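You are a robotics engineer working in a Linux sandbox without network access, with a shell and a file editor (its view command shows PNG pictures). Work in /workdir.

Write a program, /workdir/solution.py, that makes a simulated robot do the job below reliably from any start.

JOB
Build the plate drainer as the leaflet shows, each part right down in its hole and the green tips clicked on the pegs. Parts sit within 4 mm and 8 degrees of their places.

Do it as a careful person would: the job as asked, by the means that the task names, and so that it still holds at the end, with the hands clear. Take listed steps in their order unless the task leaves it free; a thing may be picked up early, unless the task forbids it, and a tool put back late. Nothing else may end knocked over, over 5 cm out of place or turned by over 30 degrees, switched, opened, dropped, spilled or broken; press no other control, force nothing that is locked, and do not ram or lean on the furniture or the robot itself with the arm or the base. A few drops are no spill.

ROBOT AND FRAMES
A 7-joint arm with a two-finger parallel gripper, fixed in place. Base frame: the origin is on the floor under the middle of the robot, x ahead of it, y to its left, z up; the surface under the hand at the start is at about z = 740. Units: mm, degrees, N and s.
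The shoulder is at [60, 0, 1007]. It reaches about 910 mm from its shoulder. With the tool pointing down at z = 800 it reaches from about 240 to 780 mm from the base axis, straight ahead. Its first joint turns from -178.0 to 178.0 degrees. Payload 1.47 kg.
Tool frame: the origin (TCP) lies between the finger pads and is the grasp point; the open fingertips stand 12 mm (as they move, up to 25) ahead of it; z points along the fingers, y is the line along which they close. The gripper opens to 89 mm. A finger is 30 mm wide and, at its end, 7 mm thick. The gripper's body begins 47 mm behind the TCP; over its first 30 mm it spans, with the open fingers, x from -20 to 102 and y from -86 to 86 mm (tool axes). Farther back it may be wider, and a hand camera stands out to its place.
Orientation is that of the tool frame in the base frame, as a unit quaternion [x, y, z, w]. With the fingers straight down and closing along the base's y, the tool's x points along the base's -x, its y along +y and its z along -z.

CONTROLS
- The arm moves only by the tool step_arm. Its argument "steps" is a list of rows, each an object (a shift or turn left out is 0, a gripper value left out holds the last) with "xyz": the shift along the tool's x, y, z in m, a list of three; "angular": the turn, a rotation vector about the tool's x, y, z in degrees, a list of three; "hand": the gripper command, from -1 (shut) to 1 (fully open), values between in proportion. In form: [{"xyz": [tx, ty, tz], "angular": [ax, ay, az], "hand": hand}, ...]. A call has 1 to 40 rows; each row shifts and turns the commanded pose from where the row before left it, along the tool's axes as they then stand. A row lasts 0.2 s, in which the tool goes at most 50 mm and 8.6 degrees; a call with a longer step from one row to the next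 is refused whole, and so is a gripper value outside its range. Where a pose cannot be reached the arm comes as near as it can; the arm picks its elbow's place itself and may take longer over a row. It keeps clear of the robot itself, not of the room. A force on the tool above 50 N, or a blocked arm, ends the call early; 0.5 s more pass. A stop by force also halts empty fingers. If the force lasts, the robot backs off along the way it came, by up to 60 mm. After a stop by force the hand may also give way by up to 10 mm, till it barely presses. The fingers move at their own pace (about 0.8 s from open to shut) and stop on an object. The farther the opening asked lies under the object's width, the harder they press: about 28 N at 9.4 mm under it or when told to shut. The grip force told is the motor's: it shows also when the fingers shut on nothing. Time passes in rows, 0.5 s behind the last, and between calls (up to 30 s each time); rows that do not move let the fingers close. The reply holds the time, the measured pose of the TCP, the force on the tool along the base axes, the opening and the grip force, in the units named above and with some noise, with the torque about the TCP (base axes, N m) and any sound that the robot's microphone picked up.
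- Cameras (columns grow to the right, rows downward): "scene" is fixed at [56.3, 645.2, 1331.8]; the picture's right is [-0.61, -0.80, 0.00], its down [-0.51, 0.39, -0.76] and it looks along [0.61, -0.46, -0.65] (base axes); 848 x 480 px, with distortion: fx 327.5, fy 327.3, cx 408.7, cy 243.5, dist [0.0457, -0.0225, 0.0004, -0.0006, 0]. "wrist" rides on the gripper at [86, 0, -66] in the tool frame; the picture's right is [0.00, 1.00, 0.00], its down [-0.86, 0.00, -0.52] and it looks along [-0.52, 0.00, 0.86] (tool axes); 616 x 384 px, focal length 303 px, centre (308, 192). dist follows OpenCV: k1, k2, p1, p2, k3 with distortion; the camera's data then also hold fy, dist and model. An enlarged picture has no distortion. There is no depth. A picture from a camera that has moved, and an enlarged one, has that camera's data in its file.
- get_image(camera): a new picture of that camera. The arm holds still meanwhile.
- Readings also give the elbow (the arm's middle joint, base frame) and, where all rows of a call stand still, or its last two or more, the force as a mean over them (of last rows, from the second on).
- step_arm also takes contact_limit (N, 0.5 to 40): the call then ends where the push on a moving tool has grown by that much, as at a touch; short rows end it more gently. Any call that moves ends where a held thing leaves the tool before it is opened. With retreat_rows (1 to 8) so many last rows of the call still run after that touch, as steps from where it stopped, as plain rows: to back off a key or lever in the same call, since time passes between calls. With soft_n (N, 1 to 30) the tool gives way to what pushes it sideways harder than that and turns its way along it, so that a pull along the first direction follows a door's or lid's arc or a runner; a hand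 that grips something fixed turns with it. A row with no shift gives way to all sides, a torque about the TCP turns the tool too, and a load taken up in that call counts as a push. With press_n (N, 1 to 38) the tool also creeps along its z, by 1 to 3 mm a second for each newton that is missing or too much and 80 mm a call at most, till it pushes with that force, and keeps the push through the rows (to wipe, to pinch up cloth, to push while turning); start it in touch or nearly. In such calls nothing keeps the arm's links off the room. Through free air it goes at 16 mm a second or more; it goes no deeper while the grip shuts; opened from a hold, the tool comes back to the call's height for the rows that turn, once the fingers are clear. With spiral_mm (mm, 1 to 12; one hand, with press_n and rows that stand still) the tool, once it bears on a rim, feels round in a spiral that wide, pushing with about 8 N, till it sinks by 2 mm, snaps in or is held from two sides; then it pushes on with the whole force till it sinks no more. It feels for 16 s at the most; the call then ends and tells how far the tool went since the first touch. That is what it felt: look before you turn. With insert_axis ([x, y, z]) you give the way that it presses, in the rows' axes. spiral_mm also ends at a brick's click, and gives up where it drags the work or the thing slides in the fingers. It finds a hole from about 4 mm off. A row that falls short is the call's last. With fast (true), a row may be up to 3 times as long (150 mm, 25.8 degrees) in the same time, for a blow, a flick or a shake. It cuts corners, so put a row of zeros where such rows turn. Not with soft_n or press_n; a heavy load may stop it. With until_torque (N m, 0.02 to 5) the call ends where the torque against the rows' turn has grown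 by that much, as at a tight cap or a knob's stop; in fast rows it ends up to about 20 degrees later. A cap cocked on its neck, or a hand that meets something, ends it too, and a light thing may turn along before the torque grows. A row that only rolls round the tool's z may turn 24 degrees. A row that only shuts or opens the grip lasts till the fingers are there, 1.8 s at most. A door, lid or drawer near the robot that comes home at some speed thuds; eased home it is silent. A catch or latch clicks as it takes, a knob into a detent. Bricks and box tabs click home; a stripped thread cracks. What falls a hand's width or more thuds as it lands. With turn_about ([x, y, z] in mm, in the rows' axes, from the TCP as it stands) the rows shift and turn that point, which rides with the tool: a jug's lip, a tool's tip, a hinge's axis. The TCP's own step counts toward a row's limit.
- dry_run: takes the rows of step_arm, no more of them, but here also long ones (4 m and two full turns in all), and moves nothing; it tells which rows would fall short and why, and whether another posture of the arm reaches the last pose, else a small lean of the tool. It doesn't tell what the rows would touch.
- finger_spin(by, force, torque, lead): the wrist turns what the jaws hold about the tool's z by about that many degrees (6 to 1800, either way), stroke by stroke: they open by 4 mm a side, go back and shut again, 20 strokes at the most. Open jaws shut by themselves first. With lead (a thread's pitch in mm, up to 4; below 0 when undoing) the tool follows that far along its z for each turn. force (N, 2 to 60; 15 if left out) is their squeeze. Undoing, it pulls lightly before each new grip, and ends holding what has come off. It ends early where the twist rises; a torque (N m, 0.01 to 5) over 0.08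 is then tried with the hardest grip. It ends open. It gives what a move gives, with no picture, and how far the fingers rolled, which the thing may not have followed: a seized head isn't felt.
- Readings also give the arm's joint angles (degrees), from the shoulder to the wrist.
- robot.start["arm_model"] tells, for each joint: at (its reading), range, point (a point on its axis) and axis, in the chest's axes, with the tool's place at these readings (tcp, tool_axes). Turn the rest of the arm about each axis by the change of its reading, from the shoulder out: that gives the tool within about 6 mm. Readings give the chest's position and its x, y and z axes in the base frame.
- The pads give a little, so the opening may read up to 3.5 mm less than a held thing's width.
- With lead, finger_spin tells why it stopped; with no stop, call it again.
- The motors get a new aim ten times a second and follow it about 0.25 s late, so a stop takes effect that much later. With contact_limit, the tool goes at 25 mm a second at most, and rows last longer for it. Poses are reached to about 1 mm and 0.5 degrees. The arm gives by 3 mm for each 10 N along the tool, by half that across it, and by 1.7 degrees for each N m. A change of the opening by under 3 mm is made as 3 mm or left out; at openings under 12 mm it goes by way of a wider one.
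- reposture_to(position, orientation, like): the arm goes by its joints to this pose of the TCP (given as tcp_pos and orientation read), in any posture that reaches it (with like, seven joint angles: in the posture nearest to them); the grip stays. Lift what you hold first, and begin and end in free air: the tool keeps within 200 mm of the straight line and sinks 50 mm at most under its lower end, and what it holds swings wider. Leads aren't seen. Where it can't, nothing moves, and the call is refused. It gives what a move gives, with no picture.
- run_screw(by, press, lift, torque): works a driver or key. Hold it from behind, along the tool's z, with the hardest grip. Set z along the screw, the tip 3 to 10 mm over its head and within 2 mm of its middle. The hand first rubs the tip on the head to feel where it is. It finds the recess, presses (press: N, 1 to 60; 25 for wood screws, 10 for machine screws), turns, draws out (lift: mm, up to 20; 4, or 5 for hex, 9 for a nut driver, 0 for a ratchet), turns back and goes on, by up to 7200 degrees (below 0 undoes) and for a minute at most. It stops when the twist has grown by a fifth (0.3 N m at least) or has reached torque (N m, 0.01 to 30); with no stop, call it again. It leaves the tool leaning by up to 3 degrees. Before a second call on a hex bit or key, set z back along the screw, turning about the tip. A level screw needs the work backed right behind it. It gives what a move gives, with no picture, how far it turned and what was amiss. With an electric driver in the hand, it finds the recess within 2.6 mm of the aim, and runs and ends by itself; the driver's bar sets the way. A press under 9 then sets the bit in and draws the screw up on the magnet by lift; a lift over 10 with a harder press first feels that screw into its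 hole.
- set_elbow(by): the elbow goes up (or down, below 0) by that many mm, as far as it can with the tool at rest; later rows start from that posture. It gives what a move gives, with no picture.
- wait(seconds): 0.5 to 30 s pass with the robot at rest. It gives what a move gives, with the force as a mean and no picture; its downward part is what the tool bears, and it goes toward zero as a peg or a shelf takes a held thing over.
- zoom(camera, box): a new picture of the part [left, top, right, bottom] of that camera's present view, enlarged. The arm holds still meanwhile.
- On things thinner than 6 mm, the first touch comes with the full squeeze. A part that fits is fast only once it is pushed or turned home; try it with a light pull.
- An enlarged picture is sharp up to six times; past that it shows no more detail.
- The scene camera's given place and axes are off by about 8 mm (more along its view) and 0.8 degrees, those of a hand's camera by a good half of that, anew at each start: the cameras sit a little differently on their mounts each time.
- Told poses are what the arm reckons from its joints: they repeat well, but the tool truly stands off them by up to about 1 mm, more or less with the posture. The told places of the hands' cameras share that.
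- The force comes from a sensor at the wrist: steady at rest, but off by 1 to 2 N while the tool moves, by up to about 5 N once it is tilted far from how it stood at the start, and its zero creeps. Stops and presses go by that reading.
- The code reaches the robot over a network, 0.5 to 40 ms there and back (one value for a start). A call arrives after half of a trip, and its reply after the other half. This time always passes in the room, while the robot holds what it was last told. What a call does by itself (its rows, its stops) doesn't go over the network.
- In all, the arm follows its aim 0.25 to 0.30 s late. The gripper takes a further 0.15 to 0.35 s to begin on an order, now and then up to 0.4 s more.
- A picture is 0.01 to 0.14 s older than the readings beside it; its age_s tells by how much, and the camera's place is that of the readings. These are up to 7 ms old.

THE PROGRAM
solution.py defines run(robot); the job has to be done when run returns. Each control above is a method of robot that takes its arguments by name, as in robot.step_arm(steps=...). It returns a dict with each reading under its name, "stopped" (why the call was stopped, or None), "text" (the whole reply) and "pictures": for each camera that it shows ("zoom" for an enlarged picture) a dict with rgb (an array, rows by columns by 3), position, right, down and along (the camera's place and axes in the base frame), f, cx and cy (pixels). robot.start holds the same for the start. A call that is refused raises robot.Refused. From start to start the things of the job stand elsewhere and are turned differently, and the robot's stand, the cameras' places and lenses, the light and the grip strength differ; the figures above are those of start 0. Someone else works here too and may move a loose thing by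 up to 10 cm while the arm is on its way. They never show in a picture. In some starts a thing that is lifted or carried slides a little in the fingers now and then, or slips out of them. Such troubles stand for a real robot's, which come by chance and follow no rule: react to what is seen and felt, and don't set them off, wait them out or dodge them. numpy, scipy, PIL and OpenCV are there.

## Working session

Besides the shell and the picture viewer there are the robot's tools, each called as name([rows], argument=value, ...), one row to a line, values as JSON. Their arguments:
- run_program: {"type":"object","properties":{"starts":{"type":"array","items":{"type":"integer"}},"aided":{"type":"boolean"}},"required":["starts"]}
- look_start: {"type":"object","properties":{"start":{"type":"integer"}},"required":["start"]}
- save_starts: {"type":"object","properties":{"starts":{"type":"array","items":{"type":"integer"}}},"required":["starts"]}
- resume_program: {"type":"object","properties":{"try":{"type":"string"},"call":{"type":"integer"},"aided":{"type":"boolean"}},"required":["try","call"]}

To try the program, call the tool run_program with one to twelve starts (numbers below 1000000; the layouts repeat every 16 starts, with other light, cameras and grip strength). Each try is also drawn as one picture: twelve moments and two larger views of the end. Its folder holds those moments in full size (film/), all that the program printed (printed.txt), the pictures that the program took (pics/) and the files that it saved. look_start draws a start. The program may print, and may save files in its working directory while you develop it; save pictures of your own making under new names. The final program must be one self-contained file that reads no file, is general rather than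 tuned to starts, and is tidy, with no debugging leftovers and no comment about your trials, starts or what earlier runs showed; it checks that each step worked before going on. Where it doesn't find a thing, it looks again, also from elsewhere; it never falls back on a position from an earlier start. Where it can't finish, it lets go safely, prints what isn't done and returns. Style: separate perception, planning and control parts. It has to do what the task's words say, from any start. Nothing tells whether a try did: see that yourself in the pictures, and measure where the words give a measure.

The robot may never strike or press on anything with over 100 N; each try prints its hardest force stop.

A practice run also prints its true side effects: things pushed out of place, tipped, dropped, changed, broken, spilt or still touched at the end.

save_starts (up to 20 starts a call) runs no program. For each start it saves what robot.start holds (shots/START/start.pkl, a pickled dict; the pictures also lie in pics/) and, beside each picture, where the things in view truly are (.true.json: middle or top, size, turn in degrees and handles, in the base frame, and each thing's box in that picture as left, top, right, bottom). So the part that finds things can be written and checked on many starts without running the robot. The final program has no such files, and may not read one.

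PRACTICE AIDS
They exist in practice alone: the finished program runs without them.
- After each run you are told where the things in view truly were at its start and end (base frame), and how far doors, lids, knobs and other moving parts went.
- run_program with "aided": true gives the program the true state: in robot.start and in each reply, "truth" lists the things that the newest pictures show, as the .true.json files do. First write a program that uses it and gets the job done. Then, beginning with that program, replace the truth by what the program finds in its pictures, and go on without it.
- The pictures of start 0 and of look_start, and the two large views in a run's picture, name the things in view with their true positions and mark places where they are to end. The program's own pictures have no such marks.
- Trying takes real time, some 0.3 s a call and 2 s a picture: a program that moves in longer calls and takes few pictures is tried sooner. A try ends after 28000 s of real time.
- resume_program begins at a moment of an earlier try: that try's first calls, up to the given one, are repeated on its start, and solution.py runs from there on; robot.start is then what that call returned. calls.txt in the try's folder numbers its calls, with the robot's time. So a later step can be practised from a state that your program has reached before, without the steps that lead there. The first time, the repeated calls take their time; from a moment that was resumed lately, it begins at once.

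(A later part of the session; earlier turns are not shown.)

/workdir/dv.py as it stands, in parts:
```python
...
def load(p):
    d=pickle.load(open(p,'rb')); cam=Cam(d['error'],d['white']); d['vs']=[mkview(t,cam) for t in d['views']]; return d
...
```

```bash
cd /workdir; cat dev_tail.py | head -120; python3 - <<'P'
import pickle,numpy as np
np.set_printoptions(precision=1,suppress=True,linewidth=200)
t=pickle.load(open('runs/029_start54/trace.pkl','rb'))
for r in t[-60:-25]: print(r)
P
```

```text
import pickle,time,traceback
from PIL import Image
np.set_printoptions(precision=2,suppress=True,linewidth=170)
DEV=dict(seat='survey',n=0,depth=0,B=None,trace=[],save=True)
class Rec:
    def __init__(s,robot): s.r=robot; s.start=robot.start; s.Refused=robot.Refused; s.n=0
    def __getattr__(s,n):
        def f(**k):
            r=getattr(s.r,n)(**k); s.n+=1; DEV['call']=s.n
            if r.get('truth') is not None and r.get('pictures'):
                T=r['truth']; T=T.get('things',T) if isinstance(T,dict) else T; DEV['truths']=DEV.get('truths',[])[-2:]+[T]
            if 'tcp_pos' in r:
                extra=[l for l in r['text'].split('\n') if l.split(':')[0] not in('stops so far','t','tcp_pos','orientation','wrist_force','mean force','torque','width','gripper_force','joint angles','elbow','chest position','chest axes',"joints allow a turn about the tool's z of")]
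                DEV['trace'].append((s.n,DEV['seat'],k,{a:b for a,b in r.items() if a not in('pictures','truth')}))
                if extra or r['stopped']: print('   #%d'%s.n,r['t'],extra,r['tcp_pos'],r['wrist_force'],r['width'])
            return r
        return f
def _draw(view,items):
    im=cv2.resize(view.rgb.astype(np.uint8),None,fx=2,fy=2,interpolation=cv2.INTER_CUBIC)
    for kind,pose,col in items:
        _,px,n,w=view.expect(kind.outline,pose)
        for p in px[w>0]: cv2.circle(im,(int(round(2*p[0]+.5)),int(round(2*p[1]+.5))),1,col,-1)
    return im
def _save(tag,views,items):
    DEV['n']+=1
    for i,v in enumerate(views):
        Image.fromarray(_draw(v,items)).save('o%03d_%s_%s%d.jpg'%(DEV['n'],DEV['seat'].replace(' ',''),tag,i),quality=85)
    B=DEV['B']
    pickle.dump(dict(views=[(v.rgb.astype(np.uint8),v.told,v.focal,v.centre,v.opening) for v in views],items=[(k.name,p) for k,p,c in items],tool=B.arm.pose,error=B.camera.error,white=B.camera.white,board=B.room.board,prior=DEV.get('prior'),truths=DEV.get('truths')),open('o%03d_%s_%s.pkl'%(DEV['n'],DEV['seat'].replace(' ',''),tag),'wb'))
def _wrap(cls,name,before=None,after=None):
    f=getattr(cls,name)
    def g(s,*a,**k):
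        st=before(s,*a,**k) if before else None
        try: r=f(s,*a,**k)
        except Trouble as e:
            print('   !',name,repr(e)); raise
        if after: after(s,r,st,*a,**k)
        return r
    setattr(cls,name,g)
NAMES={'cutlery pot':'pot','pot drain insert':'insert','peg tip':'tip','glass peg':'peg','tall plate hoop':'tall hoop','low saucer hoop':'low hoop'}
def _true(kind,pose):
    c=[x for T in DEV.get('truths',[])[-1:] for x in T if NAMES.get(x['name'])==kind.name]
    if not c: return ''
    m=place(pose,kind.middle); x=min(c,key=lambda x:length(x['centre']-m))
    return 'ERR %s tilt %d/%d'%((m-x['centre']).round().astype(int),angle_between(axis_z(pose),Z),x['tilt'])
def _inb(p): return place(inverse(DEV['B'].room.board),p)
_refine=refine
def refine(kind,views,*a,**k):
    f=_refine(kind,views,*a,**k); DEV['last']=(f,views); return f
def _seat(s,seat): DEV['seat']=seat.name; print('==',seat.name,'t',s.arm.reply['t'],'#',DEV.get('call'))
_wrap(Builder,'fill',_seat)
def _surveyed(s,r,st):
    print('board',origin(s.room.board),round(heading(s.room.board[:3,0]),2),'cam',origin(s.camera.error),turn_of(s.camera.error),{k.name:s.missing(k) for k in KIT if s.missing(k)})
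    print([(p.kind.name[:3],*_inb(p.middle).round().astype(int).tolist(),round(angle_between(axis_z(p.pose),Z))) for p in s.room.parts if not p.in_holder])
_wrap(Builder,'survey',None,_surveyed)
_wrap(Planner,'plan',lambda s,*a:time.process_time(),lambda s,r,st,*a:print('  plan %.1f lean %.0f twist %.0f grasp %d stop %s cpu %.1f'%(r.cost,angle_between(axis_z(r.tool),-Z),s.room.kinematics.twist(r.tool),s.part.kind.grasps.index(r.grasp),None if r.stopover is None else _inb(place(r.stopover,s.part.kind.middle)).round(),time.process_time()-st) if r.grasp else '  no plan'))
_confirm=Builder.confirm
def _conf(s,part):
    p0=part.pose
    try: return _confirm(s,part)
    finally:
        f,views=DEV['last']; DEV['prior']=p0; _save('pick',views,[(f.kind,f.pose,(255,0,0))])
        print('  confirm q %.2f moved'%f.quality,place(f.pose,f.kind.middle)-place(p0,f.kind.middle),'tilt %.1f'%angle_between(axis_z(f.pose),Z))
Builder.confirm=_conf
def _inhand(s,r,st,views,*a):
    d=s.in_tool@inverse(st); DEV['hand']=r; DEV['prior']=s.arm.pose@st
    if r.quality<.7 or length(origin(s.in_tool)-origin(st))>8: _save('hand',views[:1],[(r.kind,r.pose,(255,0,0))])
    print('  inhand q %.2f foot'%r.quality,origin(s.in_tool)-origin(st),'rot',turn_of(d),'w',s.arm.opening)
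_wrap(Builder,'look_in_hand',lambda s,*a:s.in_tool,_inhand)
def _mouth(s,r,st,seat,views):
    f=DEV['bearer']; DEV['mouth']=r; h=DEV['hand']
    print('  mouth q %.2f'%f.quality,origin(r)-origin(st),'tilt %.1f'%angle_between(axis_z(f.pose),Z))
    _save('seat',views,[(h.kind,h.pose,(255,0,0)),(f.kind,f.pose,(0,0,255))])
_wrap(Builder,'look_at_mouth',lambda s,seat,v:s.mouth_of(seat),_mouth)
_wrap(Builder,'fit_bearer',lambda s,*a:DEV.update(quiet=1),lambda s,r,*a:DEV.update(bearer=r,quiet=0))
def _pressed(s,r,st,force,*a,**k):
    B=DEV['B']
    if force>1.6 and B.held and 'mouth' in DEV:
        feet=lambda T:place(inverse(DEV['mouth'])@T@B.in_tool,B.held.kind.feet)
        f0,f1=feet(st[0]),feet(s.pose); ref=np.abs(B.held.kind.feet)*np.sign(f0)*(1,0,0)
        print('  press %g #%d from'%(force,DEV['call']),(f0-ref).round(1).tolist(),'to',(f1-ref).round(1).tolist(),'F',s.reply['wrist_force'],'dt %.1f'%(s.reply['t']-st[1]))
_wrap(Arm,'press',lambda s,*a,**k:(s.pose,s.reply['t']),_pressed)
_wrap(Builder,'relocate',lambda s,p:print('  relocate',p.kind.name,_inb(p.middle).round()),lambda s,r,st,p:print('  ->',s.room.parts[-1].kind.name,_inb(s.room.parts[-1].middle).round(),round(angle_between(axis_z(s.room.parts[-1].pose),Z)),'missing',s.missing(p.kind),_true(s.room.parts[-1].kind,s.room.parts[-1].pose)))
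_wrap(Builder,'take',None,lambda s,r,st,*a:r or print('  take: no room'))
_wrap(Builder,'try_travel',None,lambda s,r,st,g:r or print('  NOWAY',_inb(origin(g)).round())); _wrap(Builder,'track_board',lambda s,v:s.room.board,lambda s,r,st,v:r and print('  BOARD moved',origin(inverse(st)@s.room.board),turn_of(inverse(st)@s.room.board)[2])); _wrap(Builder,'check_hold'); _wrap(Arm,'reposture',lambda s,*a:s.reply['joint angles'],lambda s,r,st,*a:print('  reposture',st[:3],'->',s.reply['joint angles'][:3]))
_wrap(Builder,'follow_route',None,lambda s,r,st,g:r or print('  SHORT',origin(inverse(g)@s.arm.pose).round(),turn_of(inverse(g)@s.arm.pose).round(),s.arm.reply['joint angles']))
_wrap(Builder,'click_with_fingertips',None,lambda s,r,st,*a:print('  fingertips',r))
_fis=fit_in_seat
def fit_in_seat(kind,views,home,*a):
    f=_fis(kind,views,home,*a)
    if DEV.get('quiet'): return f
    DEV['prior']=home; a[-1] and _save('check',views,[(kind,f.pose,(255,0,0))])
    print('  check q %.2f off'%f.quality,place(inverse(home)@f.pose,kind.middle)-kind.middle,'tilt %.1f'%angle_between(axis_z(f.pose),Z)); return f
_wrap(Builder,'hunt',lambda s,k,n:print('  hunt',k.name,_inb(n).round()))
def _fl(fits): return [(round(float(f.quality),2),*_inb(place(f.pose,f.kind.middle)).round().astype(int).tolist(),round(angle_between(axis_z(f.pose),Z)),'' if DEV['B'].is_new(f,0) else 'X') for f in fits[:3]]
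_wrap(Builder,'look_from_round',None,lambda s,r,*a,**k:DEV.update(views=r))
_fw=fit_wires
def fit_wires(kind,views,*a,**k):
    f=_fw(kind,views,*a,**k); DEV['last']=(f[0],views); return f
def _askew(s,r,st,kind,views,centre,radius):
    out=[]
    for f in r:
        if all(length(place(f.pose,kind.middle)-place(o.pose,kind.middle))>15 for o in out): out.append(f)
    print('    strays',len(views),_fl(out)); DEV['prior']=(centre,radius,[(p.kind.name,p.pose) for p in s.room.parts],kind.name)
    _save('hunt',views,[(f.kind,f.pose,(255,0,0)) for f in [f for f in r if s.is_new(f,0.45)][:1]])
_wrap(Builder,'spot_strays',None,_askew)
def _insp(s,r,st,p,*a):
    DEV['prior']=(st,0,[(q.kind.name,q.pose) for q in s.room.parts if q is not p],p.kind.name)
    print('  inspect %.2f'%r,_inb(p.middle).round(),axis_z(inverse(s.room.board)@p.pose),_true(p.kind,p.pose)); _save('inspect',DEV['views'],[(p.kind,p.pose,(255,0,0))])
_wrap(Builder,'inspect',lambda s,p,*a:p.pose,_insp)
_init=Builder.__init__
def _binit(s,robot): _init(s,robot); DEV['B']=s
Builder.__init__=_binit
_run=run
def _dump(s,seat):
    R=s.room
    pickle.dump(dict(board=R.board,level=R.table_level,parts=[(p.kind.name,p.pose,p.seat and p.seat.name) for p in R.parts],supports=[(x.pose,x.low,x.high) for x in R.supports],fixtures=[(x.pose,x.low,x.high) for x in R.fixtures],error=s.camera.error,white=s.camera.white,call=DEV.get('call'),start={k:v for k,v in s.start.items() if k!='pictures'}),open('state_%s.pkl'%seat.name.replace(' ',''),'wb'))
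_wrap(Builder,'fill',_dump)
(445, 'insert', {'steps': [{}, {}, {}, {}, {}, {}, {}], 'insert_axis': [-0.9691203973622167, -0.00932576244629474, 0.24641161817433685], 'press_n': 1.2}, {'stopped': None, 'text': "t: 697.0\ntcp_pos: [395.8, 334.3, 871.1]\norientation: [0.2, 0.764, 0.162, -0.592]\nwrist_force: [-0.5, 0.8, 0.2]\nmean force: [-0.39, 0.69, 1.09]\ntorque: [0.02, 0.04, 0.09]\nwidth: 15.7\ngripper_force: 28.2\njoint angles: [1.0, 47.3, 25.0, 91.8, 38.2, 96.3, -138.5]\nelbow: [306.9, 27.0, 1170.9]\njoints allow a turn about the tool's z of: [330.0, -90.0]\nchest position: [-0.1, 0.1, 1007.0]\nchest axes: [[1.0, 0.0, 0.0], [0.0, 1.0, 0.0], [0.0, 0.0, 1.0]]", 't': 697.0, 'tcp_pos': [395.8, 334.3, 871.1], 'orientation': [0.2, 0.764, 0.162, -0.592], 'wrist_force': [-0.5, 0.8, 0.2], 'mean force': [-0.39, 0.69, 1.09], 'torque': [0.02, 0.04, 0.09], 'width': 15.7, 'gripper_force': 28.2, 'joint angles': [1.0, 47.3, 25.0, 91.8, 38.2, 96.3, -138.5], 'elbow': [306.9, 27.0, 1170.9], "joints allow a turn about the tool's z of": [330.0, -90.0], 'chest position': [-0.1, 0.1, 1007.0], 'chest axes': [[1.0, 0.0, 0.0], [0.0, 1.0, 0.0], [0.0, 0.0, 1.0]]})
(446, 'insert', {'steps': [{}, {}, {}, {}, {}, {}, {}], 'insert_axis': [-0.9691203973622167, -0.00932576244629474, 0.24641161817433685], 'press_n': 1.2}, {'stopped': None, 'text': "t: 698.9\ntcp_pos: [395.9, 334.3, 871.0]\norientation: [0.2, 0.763, 0.162, -0.593]\nwrist_force: [-0.4, 0.4, 2.5]\nmean force: [-0.35, 0.62, 1.52]\ntorque: [0.0, 0.07, 0.09]\nwidth: 15.7\ngripper_force: 28.0\njoint angles: [1.0, 47.4, 25.1, 91.7, 38.2, 96.4, -138.4]\nelbow: [307.0, 26.9, 1170.0]\njoints allow a turn about the tool's z of: [330.0, -90.0]\nchest position: [-0.1, 0.1, 1007.0]\nchest axes: [[1.0, 0.0, 0.0], [0.0, 1.0, 0.0], [0.0, 0.0, 1.0]]", 't':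 698.9, 'tcp_pos': [395.9, 334.3, 871.0], 'orientation': [0.2, 0.763, 0.162, -0.593], 'wrist_force': [-0.4, 0.4, 2.5], 'mean force': [-0.35, 0.62, 1.52], 'torque': [0.0, 0.07, 0.09], 'width': 15.7, 'gripper_force': 28.0, 'joint angles': [1.0, 47.4, 25.1, 91.7, 38.2, 96.4, -138.4], 'elbow': [307.0, 26.9, 1170.0], "joints allow a turn about the tool's z of": [330.0, -90.0], 'chest position': [-0.1, 0.1, 1007.0], 'chest axes': [[1.0, 0.0, 0.0], [0.0, 1.0, 0.0], [0.0, 0.0, 1.0]]})
(447, 'insert', {'steps': [{'hand': -0.09909909909909909}]}, {'stopped': None, 'text': "t: 700.3\ntcp_pos: [394.9, 334.5, 871.2]\norientation: [0.2, 0.763, 0.163, -0.593]\nwrist_force: [-0.4, 1.3, 2.3]\nmean force: [-0.31, 0.92, 2.11]\ntorque: [0.02, 0.06, 0.09]\nwidth: 39.2\ngripper_force: 0.0\njoint angles: [1.0, 47.3, 25.1, 91.9, 38.3, 96.3, -138.5]\nelbow: [307.2, 26.9, 1171.0]\njoints allow a turn about the tool's z of: [330.0, -90.0]\nchest position: [-0.1, 0.1, 1007.0]\nchest axes: [[1.0, 0.0, 0.0], [0.0, 1.0, 0.0], [0.0, 0.0, 1.0]]", 't': 700.3, 'tcp_pos': [394.9, 334.5, 871.2], 'orientation': [0.2, 0.763, 0.163, -0.593], 'wrist_force': [-0.4, 1.3, 2.3], 'mean force': [-0.31, 0.92, 2.11], 'torque': [0.02, 0.06, 0.09], 'width': 39.2, 'gripper_force': 0.0, 'joint angles': [1.0, 47.3, 25.1, 91.9, 38.3, 96.3, -138.5], 'elbow': [307.2, 26.9, 1171.0], "joints allow a turn about the tool's z of": [330.0, -90.0], 'chest position': [-0.1, 0.1, 1007.0], 'chest axes': [[1.0, 0.0, 0.0], [0.0, 1.0, 0.0], [0.0, 0.0, 1.0]]})
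(448, 'insert', {'steps': [{'xyz': [0.0, 0.0, -0.0175], 'angular': [4.534819060636869e-13, -4.900401549957615e-11, -2.133498211801694e-15]}, {'xyz': [-1.48929757415317e-14, -1.7053025658242405e-16, -0.017499999999999943], 'angular': [4.024660356646165e-17, 7.083374502457281e-16, 3.7770485962665616e-16]}, {'xyz': [-1.5006662579253317e-14, -1.7053025658242405e-16, -0.017500000000000057], 'angular': [4.024660356646165e-17, 7.083374502457281e-16, 3.7770485962665616e-16]}, {'xyz': [-1.5006662579253317e-14, -5.684341886080802e-17, -0.017500000000000057], 'angular': [4.024660356646165e-17, 7.083374502457281e-16, 3.7770485962665616e-16]}]}, {'stopped': None, 'text': "t: 701.6\ntcp_pos: [453.7, 299.5, 887.2]\norientation: [0.201, 0.763, 0.162, -0.592]\nwrist_force: [-0.3, 0.8, -0.4]\ntorque: [0.02, 0.03, 0.1]\nwidth: 39.7\ngripper_force: 0.1\njoint angles: [-1.1, 53.9, 24.0, 76.6, 35.0, 105.9, -134.7]\nelbow: [325.1, 15.9, 1140.9]\njoints allow a turn about the tool's z of: [320.0, -90.0]\nchest position: [-0.1, 0.1, 1007.0]\nchest axes: [[1.0, 0.0, 0.0], [0.0, 1.0, 0.0], [0.0, 0.0, 1.0]]", 't': 701.6, 'tcp_pos': [453.7, 299.5, 887.2], 'orientation': [0.201, 0.763, 0.162, -0.592], 'wrist_force': [-0.3, 0.8, -0.4], 'torque': [0.02, 0.03, 0.1], 'width': 39.7, 'gripper_force': 0.1, 'joint angles': [-1.1, 53.9, 24.0, 76.6, 35.0, 105.9, -134.7], 'elbow': [325.1, 15.9, 1140.9], "joints allow a turn about the tool's z of": [320.0, -90.0], 'chest position': [-0.1, 0.1, 1007.0], 'chest axes': [[1.0, 0.0, 0.0], [0.0, 1.0, 0.0], [0.0, 0.0, 1.0]]})
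(450, 'insert', {'steps': [{'xyz': [0.012147191314453153, 0.00010811484282834271, 0.006723478597259088], 'angular': [0.11760827821934894, -6.8860355098699, -0.8641120754319256]}, {'xyz': [0.012862526235594827, 0.0003092103106343416, 0.005218325202533151], 'angular': [0.22156857979589933, -6.883474712241344, -0.8641120754500586]}, {'xyz': [0.013388871240720846, 0.0005245541838730788, 0.003637867494088141], 'angular': [0.3254783639144209, -6.879344487975779, -0.8641120754667276]}, {'xyz': [0.013718455421982866, 0.0007452624970569559, 0.0020049126520898424], 'angular': [0.42931393922719246, -6.873645778711917, -0.8641120754817597]}, {'xyz': [0.013846575040188326, 0.0009621867324924551, 0.0003430254293959933], 'angular': [0.5330516313068523, -6.866379883750998, -0.8641120754951214]}, {'xyz': [0.01377166495051938, 0.0011661374819502725, -0.001323811905364323], 'angular': [0.6366677880433496, -6.857548459711152, -0.8641120755066733]}, {'xyz': [0.013495318661880844, 0.0013481100706626422, -0.0029715456497636976], 'angular': [0.7401387850365896, -6.8471535201500995, -0.8641120755164868]}, {'xyz': [0.013022256757564236, 0.0014995073833321158, -0.004576397780391289], 'angular': [0.8434410309827908, -6.835197435105565, -0.8641120755243525]}, {'xyz': [0.01236024428151336, 0.0016123551765893467, -0.006115209087415337], 'angular': [0.9465509730532902, -6.821682930555408, -0.8641120755302912]}, {'xyz': [0.01151995855971078, 0.0016795053003809243, -0.007565773379206007], 'angular': [1.0494451022645437, -6.806613087795729, -0.8641120755342482]}, {'xyz': [0.010514809765042002, 0.0016948224795631291, -0.008907157934195652], 'angular': [1.1520999588381662, -6.789991342738534, -0.8641120755362713]}]}, {'stopped': None, 'text': "t: 704.8\ntcp_pos: [364.6, 352.3, 999.3]\norientation: [0.175, 0.985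, -0.002, -0.001]\nwrist_force: [0.3, 0.5, -0.4]\ntorque: [-0.04, 0.02, 0.02]\nwidth: 39.7\ngripper_force: 0.0\njoint angles: [17.1, -1.9, 31.6, 113.4, 1.1, 68.5, -111.6]\nelbow: [85.0, 36.9, 1300.9]\njoints allow a turn about the tool's z of: [280.0, -60.0]\nchest position: [-0.1, 0.1, 1007.0]\nchest axes: [[1.0, 0.0, 0.0], [0.0, 1.0, 0.0], [0.0, 0.0, 1.0]]", 't': 704.8, 'tcp_pos': [364.6, 352.3, 999.3], 'orientation': [0.175, 0.985, -0.002, -0.001], 'wrist_force': [0.3, 0.5, -0.4], 'torque': [-0.04, 0.02, 0.02], 'width': 39.7, 'gripper_force': 0.0, 'joint angles': [17.1, -1.9, 31.6, 113.4, 1.1, 68.5, -111.6], 'elbow': [85.0, 36.9, 1300.9], "joints allow a turn about the tool's z of": [280.0, -60.0], 'chest position': [-0.1, 0.1, 1007.0], 'chest axes': [[1.0, 0.0, 0.0], [0.0, 1.0, 0.0], [0.0, 0.0, 1.0]]})
< truncated lines 126-152 >
...1857, -0.6509576335823877, -6.903814759877914]}, {'xyz': [-0.00035600919804073785, -0.006837365259109561, 0.0007737815206469349], 'angular': [-0.594452474479549, -0.7239104803285467, -6.903889402305322]}, {'xyz': [0.0004782319110709068, -0.006837657599030422, 0.0007019806798733725], 'angular': [-0.5074818193659504, -0.7873058655959774, -6.903952666113904]}, {'xyz': [0.0013061862438775052, -0.0067359206506490635, 0.0006295193100515916], 'angular': [-0.41381694777547656, -0.8403081399519938, -6.904004543952842]}, {'xyz': [0.0021153655743945594, -0.00653380982904514, 0.0005564186210078787], 'angular': [-0.3146936016892621, -0.8822186869085676, -6.904045029793979]}, {'xyz': [0.0028936052058941186, -0.006234508293864337, 0.00048270003461766466], 'angular': [-0.21141940056984412, -0.9124851119524899, -6.904074118932571]}, {'xyz': [0.0036292505613498634, -0.0058426711345177865, 0.00040838517856934685], 'angular': [-0.10535662002432646, -0.930708507850993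, -6.904091807988099]}, {'xyz': [0.00431133479341247, -0.005364346826441306, 0.0003334958800662662], 'angular': [0.002095747366477816, -0.9366487009670027, -6.904098094904961]}, {'xyz': [0.0049297446552689335, -0.004806877340008668, 0.00025805415946831547], 'angular': [0.10952041341886364, -0.9302274097966837, -6.9040929789524155]}, {'xyz': [0.005475372079726725, -0.004178778616960017, 0.00018208222387329444], 'angular': [0.2155004559731925, -0.9115292743191744, -6.904076460725009]}, {'xyz': [0.005940249159901263, -0.0034896034324633546, 0.00010560246064096646], 'angular': [0.31863797568904567, -0.8808007426654186, -6.904048542142472]}, {'xyz': [0.006317664506640682, -0.0027497889294174913, 2.8637430862431756e-05], 'angular': [0.4175725029851964, -0.8384468297068512, -6.90400922644923]}, {'xyz': [0.006602259270464628, -0.001970491341096249, -4.879013722529635e-05], 'angular': [0.5109989133701169, -0.7850257900673931, -6.903958518213945]}, {'xyz': [0.006790101453963871, -0.0011634106053306822, -0.00012665735487598796], 'angular': [0.597684615843407, -0.7212417754099794, -6.903896423329197]}, {'xyz': [0.006878737498589771, -0.0003406077152585567, -0.00020494117952023317], 'angular': [0.6764857885620131, -0.6479355722849224, -6.90382294900976]}, {'xyz': [0.006867220501534007, 0.000485682253697405, -0.00028361842150002306], 'angular': [0.7463624484352566, -0.5660735420050238, -6.903738103792312]}, {'xyz': [0.006756114797757391, 0.0013032384547522042, -0.000362665750848123], 'angular': [0.8063921565765042, -0.47673490760490334, -6.903641897533605]}, {'xyz': [0.006547477022886028, 0.002100040935324955, -0.00044205970411405815], 'angular': [0.8557821793973395, -0.3810975546389033, -6.903534341409185]}]}, {'stopped': None, 'text': "t: 809.2\ntcp_pos: [47.5, 744.5, 995.1]\norientation: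 [-0.33, 0.908, 0.088, 0.243]\nwrist_force: [-0.3, 0.8, -0.8]\ntorque: [-0.04, -0.09, -0.04]\nwidth: 39.7\ngripper_force: 0.0\njoint angles: [90.3, 48.1, 16.3, 50.7, -40.4, 70.2, -110.2]\nelbow: [44.1, 252.0, 1164.8]\njoints allow a turn about the tool's z of: [300.0, -70.0]\nchest position: [-0.1, 0.1, 1007.0]\nchest axes: [[1.0, 0.0, 0.0], [0.0, 1.0, 0.0], [0.0, 0.0, 1.0]]", 't': 809.2, 'tcp_pos': [47.5, 744.5, 995.1], 'orientation': [-0.33, 0.908, 0.088, 0.243], 'wrist_force': [-0.3, 0.8, -0.8], 'torque': [-0.04, -0.09, -0.04], 'width': 39.7, 'gripper_force': 0.0, 'joint angles': [90.3, 48.1, 16.3, 50.7, -40.4, 70.2, -110.2], 'elbow': [44.1, 252.0, 1164.8], "joints allow a turn about the tool's z of": [300.0, -70.0], 'chest position': [-0.1, 0.1, 1007.0], 'chest axes': [[1.0, 0.0, 0.0], [0.0, 1.0, 0.0], [0.0, 0.0, 1.0]]})
(503, 'insert', {'steps': [{'xyz': [0.03521866290115963, 0.01927795171375169, -0.020304150291667385], 'angular': [-1.9752967130211252, 0.28769988823768916, -3.4769456060331434]}, {'xyz': [0.034063458077392285, 0.02206595748815596, -0.019417170283810948], 'angular': [-1.9909846060267598, 0.14266725778796818, -3.4767726408929627]}, {'xyz': [0.03268966089777223, 0.024751528991039096, -0.018520260281224183], 'angular': [-1.9960713110200101, -0.0031230517962803385, -3.4767164881390373]}, {'xyz': [0.031108248254365437, 0.027317643405718173, -0.017614636164072977], 'angular': [-1.9905297050191044, -0.14889677117924788, -3.476777177668184]}, {'xyz': [0.029331512397586267, 0.029748508049969417, -0.01670152110321146], 'angular': [-1.974389335638167, -0.29387972039959614, -3.4769546771656796]}]}, {'stopped': None, 'text': "t: 812.2\ntcp_pos: [-168.9, 687.6, 994.8]\norientation: [-0.482, 0.837, 0.131, 0.222]\nwrist_force: [-0.5, 1.2, -0.9]\ntorque: [-0.07, -0.11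, -0.05]\nwidth: 39.7\ngripper_force: 0.1\njoint angles: [103.1, 40.6, 20.1, 64.1, -42.0, 64.9, -108.8]\nelbow: [-9.0, 218.0, 1196.9]\njoints allow a turn about the tool's z of: [300.0, -70.0]\nchest position: [-0.1, 0.1, 1007.0]\nchest axes: [[1.0, 0.0, 0.0], [0.0, 1.0, 0.0], [0.0, 0.0, 1.0]]", 't': 812.2, 'tcp_pos': [-168.9, 687.6, 994.8], 'orientation': [-0.482, 0.837, 0.131, 0.222], 'wrist_force': [-0.5, 1.2, -0.9], 'torque': [-0.07, -0.11, -0.05], 'width': 39.7, 'gripper_force': 0.1, 'joint angles': [103.1, 40.6, 20.1, 64.1, -42.0, 64.9, -108.8], 'elbow': [-9.0, 218.0, 1196.9], "joints allow a turn about the tool's z of": [300.0, -70.0], 'chest position': [-0.1, 0.1, 1007.0], 'chest axes': [[1.0, 0.0, 0.0], [0.0, 1.0, 0.0], [0.0, 0.0, 1.0]]})
(505, 'insert', {'steps': [{'xyz': [-0.006250331566436557, -0.0028634906161833554, 0.0005140782504873869], 'angular': [-0.853233318370441, 0.3828685472014875, 6.898752846450243]}, {'xyz': [-0.006552618873780148, -0.002098835046283966, 0.0004342545226687662], 'angular': [-0.8036896329180939, 0.4781473540467824, 6.898859705795948]}, {'xyz': [-0.006760902684404186, -0.0013018619224977783, 0.00035475353945173537], 'angular': [-0.7435544066742186, 0.5671162915458168, 6.898955287741825]}, {'xyz': [-0.006871688006822296, -0.00048419920064111466, 0.00027559883523088044], 'angular': [-0.6736208240896157, 0.6486037265145277, 6.899039581225883]}, {'xyz': [-0.006882928261364441, 0.0003421440000158782, 0.00019681381849716217], 'angular': [-0.5948109836964083, 0.7215366359373242, 6.899112576490606]}, {'xyz': [-0.0067940669804908115, 0.0011649591396954975, 0.00011842176502705115], 'angular': [-0.5081637558244871, 0.7849547082740727, 6.899174265085688]}, {'xyz': [-0.00660605653864178, 0.0019720245413329847, 4.044581109883438e-05], 'angular': [-0.41482110789740795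, 0.8380229621864, 6.899224639868981]}, {'xyz': [-0.006321353425343489, 0.002751293290918511, -3.7091053246058436e-05], 'angular': [-0.3160130768986463, 0.880042717495532, 6.899263695008166]}, {'xyz': [-0.005943889949579144, 0.0034910797815005026, -0.00011416599089920965], 'angular': [-0.21304158629841888, 0.9104607746497486, 6.899291425980874]}, {'xyz': [-0.005479022642596924, 0.004180241925251039, -0.00019075632433123246], 'angular': [-0.10726331983924126, 0.9288766824592148, 6.899307829576198]}, {'xyz': [-0.0049334580041254985, 0.004808356104454106, -0.00026683954219026875], 'angular': [-7.18769096288477e-05, 0.9350479989044057, 6.899312903894554]}, {'xyz': [-0.004315156607155189, 0.005365882026919735, -0.0003423933058485318], 'angular': [0.10712055637409697, 0.9288934761144032, 6.899306648348428]}, {'xyz': [-0.003633216932850871, 0.005844314792961541, -0.00041739545589575754], 'angular': [0.21290177992616605, 0.9104941278001446, 6.899289063662233]}, {'xyz': [-0.0028977406438069693, 0.006236321667695279, -0.0004918240185774039], 'angular': [0.31587815265113905, 0.8800921651606285, 6.899260151872022]}, {'xyz': [-0.0021196813150367007, 0.006535861281268353, -0.0005656572121766886], 'angular': [0.41469292196297447, 0.838087815195562, 6.899219916325745]}, {'xyz': [-0.0013106789225140573, 0.006738283247213871, -0.0006388734533376237], 'angular': [0.5080440694035481, 0.7850340630912304, 6.899168361682131]}, {'xyz': [-0.0004828826339063426, 0.006840406491318959, -0.0007114513633275692], 'angular': [0.5947014382250984, 0.7216293875371096, 6.89910549391041]}, {'xyz': [0.00035123534890396966, 0.006840574915420461, -0.0007833697742354389], 'angular': [0.6735229181879532, 0.6487085841225753, 6.899031320288834]}, {'xyz': [0.0011790719844400428, 0.006738689377140418, -0.0008546077351098802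], 'angular': [0.743469475149708, 0.5672317970142203, 6.898945849404296]}, {'xyz': [0.001988088597298656, 0.006536215342003175, -0.0009251445180292421], 'angular': [0.8036188281254, 0.4782719025978326, 6.898849091150418]}, {'xyz': [0.002766006002331551, 0.006236165952607507, -0.0009949596241010568], 'angular': [0.8531775941845398, 0.38300041037687604, 6.898741056726238]}]}, {'stopped': None, 'text': "t: 817.2\ntcp_pos: [-57.6, 760.9, 1050.8]\norientation: [0.623, 0.739, 0.165, -0.198]\nwrist_force: [-0.7, 0.9, -1.1]\ntorque: [-0.02, -0.07, -0.01]\nwidth: 39.7\ngripper_force: 0.0\njoint angles: [92.7, 41.3, 10.8, 56.4, -8.2, 52.9, 2.4]\nelbow: [38.8, 231.0, 1192.9]\njoints allow a turn about the tool's z of: [190.0, -190.0]\nchest position: [-0.1, 0.0, 1007.0]\nchest axes: [[1.0, 0.0, 0.0001], [0.0, 1.0, 0.0001], [-0.0001, -0.0001, 1.0]]", 't': 817.2, 'tcp_pos': [-57.6, 760.9, 1050.8], 'orientation': [0.623, 0.739, 0.165, -0.198], 'wrist_force': [-0.7, 0.9, -1.1], 'torque': [-0.02, -0.07, -0.01], 'width': 39.7, 'gripper_force': 0.0, 'joint angles': [92.7, 41.3, 10.8, 56.4, -8.2, 52.9, 2.4], 'elbow': [38.8, 231.0, 1192.9], "joints allow a turn about the tool's z of": [190.0, -190.0], 'chest position': [-0.1, 0.0, 1007.0], 'chest axes': [[1.0, 0.0, 0.0001], [0.0, 1.0, 0.0001], [-0.0001, -0.0001, 1.0]]})
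(507, 'insert', {'steps': [{'xyz': [-0.003488181066978086, 0.005857621345574372, 0.001064809889066396], 'angular': [0.8560067912866344, -0.3834004377878572, 6.897365338722556]}, {'xyz': [-0.002751670248374012, 0.006249073148341694, 0.0009951636623641207], 'angular': [0.8064015405892151, -0.4789635334015394, 6.897472958800923]}, {'xyz': [-0.0019724496386825194, 0.006547304314609704, 0.0009247722523728043], 'angular': [0.7461759280801029, -0.5682100587660988, 6.897569209048435]}, {'xyz': [-0.0011623655160899488, 0.006747824283596913, 0.0008536562122476426], 'angular': [0.6761238171826166, -0.6499654952353379, 6.8976540782611755]}, {'xyz': [-0.00033371170864256785, 0.0068476509496919104, 0.0007818363324266784], 'angular': [0.5971682701626457, -0.723153996469156, 6.897727556558078]}, {'xyz': [0.0005009625967707052, 0.006845351514386266, 0.0007093336345678835], 'angular': [0.510349401138521, -0.7868125173803802, 6.897789635383555]}, {'xyz': [0.0013290481651794153, 0.006741058863200124, 0.0006361693654283727], 'angular': [0.41681069403870513, -0.8401034603075614, 6.89784030750871]}, {'xyz': [0.0021380710311667598, 0.006536463337842633, 0.0005623649906694937], 'angular': [0.31778396507308804, -0.8823256729810627, 6.897879567032588]}, {'xyz': [0.0029158847282652685, 0.006234780169024134, 0.0004879421886013233], 'angular': [0.21457316700515866, -0.9129236543062009, 6.897907409382994]}, {'xyz': [0.003650856402789827, 0.005840693223859035, 0.0004129228438574728], 'angular': [0.10853724764442926, -0.931494847460187, 6.8979238313173115]}, {'xyz': [0.004332043901228985, 0.005360276097359246, 0.0003373290410078198], 'angular': [0.0010722873348397027, -0.937794924842625, 6.897928830922904]}, {'xyz': [0.004949361083181202, 0.004800891934052743, 0.00026118305811098706], 'angular': [-0.1064068503662471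, -0.9317409957072238, 6.897922407617462]}, {'xyz': [0.005493728818196303, 0.004171073697521252, 0.0001845073602063394], 'angular': [-0.212485114264675, -0.9134126944915447, 6.897904562149132]}, {'xyz': [0.005957209371048336, 0.003480386907412594, 0.00010732459274800021], 'angular': [-0.31576586359076086, -0.8830511355982955, 6.897875296596262]}, {'xyz': [0.006333122161695187, 0.002739277130429855, 2.9657574983957603e-05], 'angular': [-0.4148892247416018, -0.8410557483038104, 6.897834614367335]}, {'xyz': [0.006616139198560347, 0.0019589047398653747, -4.847070671837628e-05], 'angular': [-0.5085499660519497, -0.7879790332133794, 6.897782520200092]}, {'xyz': [0.006802358821512144, 0.0011509696439096614, -0.00012703710559992487], 'angular': [-0.5955146562371514, -0.7245193088874482, 6.8977190201611185]}, {'xyz': [0.006889356748281046, 0.0003275288234837035, -0.00020601832128579645], 'angular': [-0.6746378815077756, -0.6515115435728365, 6.897644121644689]}, {'xyz': [0.006876213789051462, -0.0004991903862113531, -0.00028539090661001867], 'angular': [-0.7448773086534942, -0.5699163920455919, 6.897557833371719]}, {'xyz': [0.0067635199724020365, -0.0013169782911327274, -0.00036513127448597517], 'angular': [-0.805307396470563, -0.48080758108032934, 6.897460165388314]}, {'xyz': [0.006553355205386992, -0.0021138291350564485, -0.0004452157048210665], 'angular': [-0.855131575569101, -0.3853578086987113, 6.8973511290643525]}]}, {'stopped': None, 'text': "t: 822.9\ntcp_pos: [72.4, 730.7, 994.6]\norientation: [0.907, -0.332, -0.244, -0.088]\nwrist_force: [-0.3, 0.8, -0.5]\ntorque: [-0.05, -0.04, 0.04]\nwidth: 39.7\ngripper_force: 0.1\njoint angles: [83.7, 42.3, -3.0, 59.5, 30.5, 64.6, 111.9]\nelbow: [89.1, 234.1, 1188.1]\njoints allow a turn about the tool's z of: [70.0, -310.0]\nchest position: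 [0.0, 0.1, 1007.0]\nchest axes: [[1.0, 0.0, 0.0], [0.0, 1.0, 0.0], [0.0, 0.0, 1.0]]", 't': 822.9, 'tcp_pos': [72.4, 730.7, 994.6], 'orientation': [0.907, -0.332, -0.244, -0.088], 'wrist_force': [-0.3, 0.8, -0.5], 'torque': [-0.05, -0.04, 0.04], 'width': 39.7, 'gripper_force': 0.1, 'joint angles': [83.7, 42.3, -3.0, 59.5, 30.5, 64.6, 111.9], 'elbow': [89.1, 234.1, 1188.1], "joints allow a turn about the tool's z of": [70.0, -310.0], 'chest position': [0.0, 0.1, 1007.0], 'chest axes': [[1.0, 0.0, 0.0], [0.0, 1.0, 0.0], [0.0, 0.0, 1.0]]})
```

```bash
cd /workdir; cat src/50_control.py src/60_job.py
```

```text
# =============================================================================
# Control
# =============================================================================

GIVE = 0.7  # mm that the arm yields to each newton, pressing down


class Arm:
    """Moves the tool and the fingers, and keeps track of the commanded pose."""

    def __init__(self, robot):
        self.robot, self.reply = robot, robot.start
        self.aim, self.snaps, self.unloaded = self.pose, 0, 0.0

    @property
    def pose(self):
        pose = shift(self.reply["tcp_pos"])
        pose[:3, :3] = Rotation.from_quat(self.reply["orientation"]).as_matrix()
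        return pose

    @property
    def opening(self):
        return self.reply["width"]

    def step(self, rows, **options):
        self.reply = self.robot.step_arm(steps=rows, **options)
        self.snaps += "snap" in (self.reply.get("heard") or "")
        return not self.reply["stopped"]

    def is_at(self, goal):
        miss = inverse(goal) @ self.pose
        return length(origin(miss)) < 4 and length(turn_of(miss)) < 2

    def follow(self, poses, **options):
        """Goes through the poses; False if something stopped the arm."""
        moves = inverse(np.concatenate([self.aim[None], poses[:-1]])) @ poses
        rows = [{"xyz": (origin(move) / 1000).tolist(), "angular": turn_of(move).tolist()} for move in moves]
        for first in range(0, len(rows), 40):
            if not self.step(rows[first:first + 40], **options):
                self.aim = self.pose
                return False
        # The commanded pose isn't told; lean the reckoning of it toward the readings.
        miss = inverse(poses[-1]) @ self.pose
        share = 0.3 if length(origin(miss)) < 1.5 else 1.0
        self.aim = poses[-1] @ shift(share * origin(miss)) @ turn(share * turn_of(miss))
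        return True

    def move(self, goal, step=45.0, **options):
        return self.follow(straight(self.aim, goal, step), **options)

    def reposture(self, goal, joints):
        """Takes the posture nearest to these joint angles, if the arm can."""
        try:
            self.reply = self.robot.reposture_to(position=origin(goal).tolist(), like=joints.tolist(),
                                                 orientation=Rotation.from_matrix(goal[:3, :3]).as_quat().tolist())
        except self.robot.Refused:
            self.reply = self.robot.set_elbow(by=200)
        self.aim = self.pose

    def tare(self):
        self.unloaded = self.reply["wrist_force"][2]

    def press(self, force, way):
        """Creeps down till the tool pushes with the force or has gone at least that way."""
        level, axis = self.pose[2, 3], self.aim[:3, :3].T @ -Z
        for _ in range(4):
            free = self.step([{}] * int(np.clip(5 + way / 2.5, 6, 40)), insert_axis=axis.tolist(),
                             press_n=float(np.clip(force + self.unloaded, 1, 38)))
            push = self.reply["wrist_force"][2] - self.unloaded
            if not free or push > 0.75 * force or level - self.pose[2, 3] > way:
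                break
        self.aim = shift((self.pose[2, 3] - GIVE * max(0.0, push) - self.aim[2, 3]) * Z) @ self.aim

    def ease(self):
        """Takes the push off, and with it the bend that it has put into the arm."""
        self.press(1.5, 5.0)

    def grip(self, opening):
        self.step([{"hand": float(np.clip(2 * opening / WIDEST - 1, -1, 1))}])
        return self.opening


class Lost(Trouble):
    """A part isn't where it was thought to be."""

    def __init__(self, part):
        super().__init__(f"the {part.kind.name} was lost")
        self.part = part


class UpsideDown(Trouble):
    """A tip slides right down its peg without a click: the peg stands on its head."""


class Mover:
    """Moves the hand through the room, with or without a part in it."""

    def __init__(self, robot):
        self.arm = Arm(robot)
        self.kinematics = Kinematics(robot.start)
        self.room = Room(self.kinematics, TABLE_GUESS)
        self.held = self.grasp = self.in_tool = None

    @property
    def held_pose(self):
        return self.arm.pose @ self.in_tool

    def check_hold(self):
        if self.held and self.arm.reply["stopped"]:
            self.arm.grip(0.0)
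        if self.held and self.arm.opening < 0.7 * self.grasp.width:
            part, self.held = self.held, None
            part.pose = self.held_pose
            raise Lost(part)

    def carry(self, goal, step=45.0, **options):
        """A short straight move with a part in the fingers."""
        self.arm.move(goal, step, **options)
        self.check_hold()

    def follow_route(self, goal):
        arm = self.arm
        twist, wrist = self.kinematics.twist(arm.aim), -arm.reply["joint angles"][6]
        legs = self.room.route(arm.aim, wrist + wrap(twist - wrist), goal, arm.opening, self.held, self.in_tool)
        for leg in legs or ():
            arm.follow(leg)
            self.check_hold()
            if not arm.is_at(leg[-1]):
                return False
        return legs is not None

    def straighten(self, allowed):
        """The upper arm winds round as the arm works. Past the allowed angle it is unwound, high over the table."""
        kinematics = self.kinematics
        if abs(self.arm.reply["joint angles"][2]) > allowed:
            above = shift(kinematics.shoulder) @ turn(Z, kinematics.bearing(self.arm.aim)) @ shift((430, 0, 80)) @ DOWN
            if not self.follow_route(above):
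                self.arm.move(shift((above[2, 3] - self.arm.aim[2, 3]) * Z) @ self.arm.aim)
            self.arm.reposture(above, kinematics.solve(above[None])[0][0])
            self.check_hold()

    def try_travel(self, goal):
        """Goes to the goal round all that is in the way; False if the arm finds no way."""
        if self.held is None:
            self.straighten(75)
        if self.follow_route(goal):
            return True
        self.straighten(0)
        return self.follow_route(goal)

    def travel(self, goal):
        if not self.try_travel(goal):
            raise Trouble("the hand finds no way to its goal")


class Camera:
    """The camera on the hand."""

    def __init__(self, robot, arm):
        self.robot, self.arm = robot, arm
        self.error, self.white = np.eye(4), np.ones(3, np.float32)
        self.whole = View(robot.start["pictures"]["wrist"], self, arm.opening)

    def look(self):
        return View(self.robot.get_image(camera="wrist")["pictures"]["wrist"], self, self.arm.opening)

    def look_at(self, points, margin):
        """An enlarged picture that holds the points and margin mm round them."""
        local = place(inverse(self.arm.pose @ CAMERA_IN_TOOL @ self.error), points)
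        pixels, rim = self.whole.pixels(local), margin * self.whole.focal / np.maximum(local[:, 2:], 30)
        size = np.array(self.whole.rgb.shape[1::-1], float)
        low, high = np.clip((pixels - rim).min(0), 0, size), np.clip((pixels + rim).max(0), 0, size)
        share = max(((high - low) / size).max(), 1 / 6)
        if share > 0.9:
            return self.look()
        corner = np.clip((low + high - size * share) / 2, 0, size * (1 - share))
        reply = self.robot.zoom(camera="wrist", box=[round(v) for v in (*corner, *(corner + size * share))])
        return View(reply["pictures"]["zoom"], self, self.arm.opening)


# =============================================================================
# The job
# =============================================================================

TOUCH, FEEL, FIRM_FEEL = 6.0, 4.0, 7.0
PUSHES, CLICK_PUSHES, FINGERTIP_PUSHES = (8.0, 14.0), (14.0, 17.0, 20.0), (16.0, 22.0, 28.0, 34.0)
PROUD = 2.4
# How far to the side of a mouth a part is tried; before each group of tries there is a new look.
PECKS = [[(0, 0)], [(0, 0)] * 2] + [circle(radius, 0, 3)[:, :2] for radius in (0.7, 1.3, -1.3)]
# Where to look for parts, in the board's frame: the mat's ends, then the rest of the table.
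AREAS = [(-10, -320), (-10, 310), (200, -380), (-60, 0), (200, 380), (0, -560), (0, 560)]


class Surveyor(Mover):
    """Carries the camera about and keeps the room's picture up to date."""

    def __init__(self, robot):
        super().__init__(robot)
        self.start = robot.start
        self.camera = Camera(robot, self.arm)

    def look_from_round(self, target, distance, count, margin=None, axis=None):
        """Pictures of the target from so many sides; with an axis, the first looks along it as nearly as it can."""
        views = []
        for _ in range(count):
            tool = self.room.viewpoint(self.arm.aim, target, distance, self.arm.opening,
                                       [origin(view.pose) for view in views], None if views else axis)
            if tool is not None and self.try_travel(tool):
                views.append(self.camera.look_at(target[None], margin) if margin else self.camera.look())
        return views

    def find_board(self):
        room, level = self.room, TABLE_GUESS + MAT_THICKNESS + BOARD_THICKNESS
        # Until the table has been seen, the hand stays above anything that may stand on it.
        room.fixtures = [Slab(shift((0, 0, level)), (-3000, -3000, -50), (3000, 3000, 110))]
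        self.arm.grip(12.0)
        seen = recognise_board(self.camera.whole, level)
        hints = [spot for name in ("wrist", "scene") for spot in wood_centres(self.start["pictures"][name], level)]
        hints += [place(shift(self.kinematics.shoulder * (1, 1, 0)) @ turn(Z, bearing), (470, 0, level))
                  for bearing in (0, 40, 80, 120, -40, -80, -120)]
        while seen is None and hints:
            spot = hints.pop(0)
            if length((spot - self.kinematics.shoulder)[:2]) < 750:
                for view in self.look_from_round(spot, 380, 1):
                    seen = recognise_board(view, level)
        if seen is None:
            raise Trouble("the board was not found")
        board, side, sightings = seen[0], np.sign(self.kinematics.twist(self.arm.aim)), []
        for twist, tilt, distance in ((120, 0, 350), (75, 25, 450), (25, -12, 340), (-15, 20, 260), (-70, 5, 400),
                                      (-20, 0, 380), (20, 15, 300), (50, 0, 400)):
            tool = looking_at(origin(board), distance, self.kinematics.bearing(board) + side * twist, tilt)
            if len(sightings) < 5 and np.isfinite(room.costs(tool[None, None], 12.0)[0]) and self.try_travel(tool):
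                view = self.camera.look()
                seen = recognise_board(view, level)
                sightings += [(view, *seen[1:])] if seen else []
        if len(sightings) < 3:
            raise Trouble("the board's holes show in too few pictures")
        views = [sighting[0] for sighting in sightings]
        self.camera.white = white_of(views)
        room.board = calibrate(sightings, board, self.camera)
        for view in views:
            view.forget()
        return views

    def map_table(self, views):
        """Enters the table, the mat, the board and the leaflet's stand in the room."""
        room, board = self.room, self.room.board
        room.table_level = board[2, 3] - BOARD_THICKNESS - MAT_THICKNESS
        mat = Slab(find_mat(views, board).pose, (*-MAT_HALF, -MAT_THICKNESS), (*MAT_HALF, 0))
        room.supports = [mat, BoardSlab(board)]
        room.fixtures += [Slab(board, (left, near, -50), (3000, far, 3000)) for left, near, far in
                          ((WORK_HIGH[0], -3000, 3000), (-3000, -3000, WORK_LOW[1]), (-3000, WORK_HIGH[1], 3000))]
        leaflet = find_leaflet(views, board)
        if leaflet.quality > GOOD_FIT:
            room.fixtures.append(Slab(leaflet.pose, (-LEAFLET_HALF - 5, -10, -150),
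                                      (LEAFLET_HALF + 5, LEAFLET_HEIGHT + 5, 5)))
        else:
            room.fixtures.append(Slab(board, (BOARD_HALF[0] + 45, -250, -50), (500, 250, 260)))

    def missing(self, kind):
        return KIT[kind] - sum(part.kind is kind for part in self.room.parts)

    def is_new(self, fit, least=GOOD_FIT):
        spot = place(inverse(self.room.board) @ fit.pose, fit.kind.middle)[:2]
        return (fit.quality > least and fit.views >= 2 and (spot > WORK_LOW).all() and (spot < WORK_HIGH).all()
                and not self.room.is_taken(fit.kind, fit.pose))

    def spot_parts(self, kind, views, centre, radius, step, in_holder=False):
        """Fits of a kind that stand or lie round the centre, the best first."""
        room = self.room
        spots = room.spots(centre, radius, step * (2 if kind is POT else 1))
        square = heading(room.board[:3, 0]) + np.array([0, 90])
        mat = room.table_level + MAT_THICKNESS
        feet = np.minimum(spots, (np.inf, np.inf, mat)) if kind in HELD_UPRIGHT else spots
        guesses = resting_poses(kind, views, feet, kind.standing, [0] if kind.round else square)
        floor = mat + HOLDER_HEIGHT if in_holder else None
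        if in_holder and not kind.round:
            return find_racked_hoops(views, guesses, floor)
        if not in_holder:
            guesses = np.r_[guesses, resting_poses(kind, views, spots, kind.lying, np.arange(0, 360, 15))]
        return discover(kind, views, guesses, step / (1 if kind is POT else 2), 2 * self.missing(kind) + 2, floor)

    def unexplained(self, views, but=None):
        """The pictures without the other parts and the seams on the table, which all look like wire."""
        balls = np.vstack([self.room.balls(but)] + [slab.seam() for slab in self.room.supports])
        return [view.without(balls) for view in views]

    def spot_strays(self, kind, views, centre, radius):
        """Fits of a kind that lie any way at all round the centre, as after a fall; the best first."""
        if len(views) < 2:
            return []
        low, high = centre - radius - 60, centre + radius + 60
        low[2], high[2] = self.room.table_level - 6, self.room.table_level + 160
        if kind.wire:
            self.follow_leans(views, centre, radius + 80)
            views = self.unexplained(views)
            guesses = askew_poses(kind, views, low, high)[:40]
            return fit_wires(kind, views, guesses) if len(guesses) else []
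        fits = self.spot_parts(kind, views, centre, radius, 6.0)
        if len(kind.shank):
            guesses = askew_poses(kind, [view.without(self.room.balls()) for view in views], low, high)
            fits += discover(kind, views, guesses, 3.5, 4, askew=True)
        if kind is TIP:
            fits += discover(kind, views, self.room.perches(), 2.5, 4, askew=True)
        return sorted(fits, key=lambda fit: -fit.quality)

    def follow_leans(self, views, centre, radius, but=None):
        """Hoops have play in their holes: notes how those round the centre lean now."""
        for part in self.room.parts:
            if part is not but and part.in_holder and part.kind.wire and length((part.middle - centre)[:2]) < radius:
                fit = fit_in_holder(part.kind, views, part.pose)
                part.pose = fit.pose if fit.quality > GOOD_FIT + 0.1 else part.pose

    def survey(self):
        room = self.room
        self.map_table(self.find_board())
        seen = {}
        for kind in (PEG, INSERT, POT, TIP, LOW_HOOP):
            for area in AREAS if kind.round else AREAS[1::-1] + AREAS[2:]:
                if self.missing(kind):
                    centre = place(room.board, (*area, 0))
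                    if area not in seen:
                        seen[area] = self.look_from_round(centre, 380, 3)
                    radius = 300 if kind.round else 170
                    for fit in self.spot_parts(kind, seen[area], centre, radius, 6.0, kind in HELD_UPRIGHT):
                        if self.missing(fit.kind) and (self.is_new(fit) or not kind.round):
                            room.parts.append(Part(fit.kind, fit.pose))
        # Now that it is known what stands on the table, the hand may go down between.
        del room.fixtures[0]
        for part in room.parts:
            if part.in_holder and part.kind is PEG:
                foot = shift(origin(part.pose)) @ turn(Z, heading(room.board[:3, 0]))
                room.fixtures.append(Slab(foot, (-11, -11, 0), (11, 11, HOLDER_HEIGHT)))
        racked = np.array([part.pose for part in room.parts if part.in_holder and not part.kind.round])
        if len(racked):
            middle = (*origin(racked).mean(0)[:2], room.table_level + MAT_THICKNESS)
            rack = shift(middle) @ turn(Z, heading(racked[:, :3, 0].mean(0)))
            room.supports.append(Slab(rack, (*-RACK_HALF, 0), (*RACK_HALF, HOLDER_HEIGHT)))

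    def hunt(self, kind, near):
        """Looks for a missing part, first near the place where its foot was and then all over the table."""
        room, near = self.room, np.array([*near[:2], self.room.board[2, 3]])
        centres = [near] + sorted(place(room.board, [(*area, 0) for area in AREAS]), key=lambda c: length(c - near))
        for index, centre in enumerate(centres):
            views, seen = self.look_from_round(centre, 380 if index else 340, 5 if kind.wire else 3), {}
            for fit in self.spot_strays(kind, views, centre, 220 if index else 170):
                part = Part(kind, with_foot_near(kind, fit.pose, near), stray=True)
                if (self.is_new(fit, FAIR_FIT) and len(seen) < 3 and max(seen.values(), default=0) < CLEAR_FIT
                        and all(length(part.middle - other.middle) > 15 for other in seen)):
                    seen[part] = self.inspect(part, views)
            if max(seen.values(), default=0) > GOOD_FIT:
                room.parts.append(max(seen, key=seen.get))
                return

    def track_board(self, views):
        """Follows the board if the pictures show that it has been pushed; tells whether it has."""
        board = self.room.board
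        fit, unmoved = find_board_again(views, board), refine(BOARD, views, board, (0.5, 0.5, 0.3, 0.01, 0.01, 0.1))
        pushed = fit.quality > max(GOOD_FIT, unmoved.quality + 0.1)
        if pushed:
            self.room.move_board(fit.pose)
        return pushed

    def relocate(self, part):
        self.room.parts.remove(part)
        self.track_board(self.look_from_round(origin(self.room.board), 400, 2))
        self.hunt(part.kind, origin(part.pose))

    def fit_fallen_hoop(self, part, views):
        kind, views = part.kind, self.unexplained(views, part)
        fit = fit_wires(kind, views, variants(part.pose, part.pose, (-5, 0, 5), (-5, 0, 5), (-10, 0, 10)))[0]
        flat = self.room.laid_flat(kind, fit.pose)
        return fit if flat is None else fit_wires(kind, views, flat[None], (1, 1, 0, 0, 0, 1))[0]

    def inspect(self, part, earlier=()):
        """Looks closely from several sides at how a part lies; returns the quality of the fit."""
        kind = part.kind
        views = self.look_from_round(part.middle, 220 + kind.size, 4 if kind.wire and not earlier else 2,
                                     kind.size + 20, axis_z(part.pose) if kind.bore else None)
        if not views:
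            return 0.0
        if kind.wire:
            fit = self.fit_fallen_hoop(part, views + list(earlier))
        else:
            fits = self.spot_parts(kind, views, part.middle, 12, 4.0)
            askew = best_fit(kind, views + list(earlier), part.pose[None], 2.5, (5, 5, 5, 8, 8, 8))
            askew = refine(kind, views, askew.pose, (1, 1, 1, 2, 2, 2))
            fit = fits[0] if fits and fits[0].quality > askew.quality - 0.05 else askew
        if is_reversed(kind, views, fit.pose):
            fit = refine(kind, views, fit.pose @ kind.inverted, (2, 2, 1, 2, 2, 2))
        part.pose = self.room.settled(kind, with_foot_near(kind, fit.pose, origin(part.pose)))
        part.seen_closely = True
        return fit.quality if fit.views else 0.0

    def confirm(self, part):
        """Takes a last look at a part from where the hand is, and at the hoops that lean beside it."""
        views = [self.camera.look_at(part.balls()[:, :3], 20.0)]
        self.follow_leans(views, part.middle, 55, part)
        if part.kind.wire and not part.in_holder:
            fit = fit_wires(part.kind, self.unexplained(views, part), part.pose[None], (1, 1, 0, 0, 0, 0.5))[0]
        else:
            fit = (fit_in_holder if part.in_holder else fit_at_rest)(part.kind, views, part.pose)
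        if fit.quality < FAIR_FIT or not fit.views:
            raise Lost(part)
        part.pose = fit.pose
```

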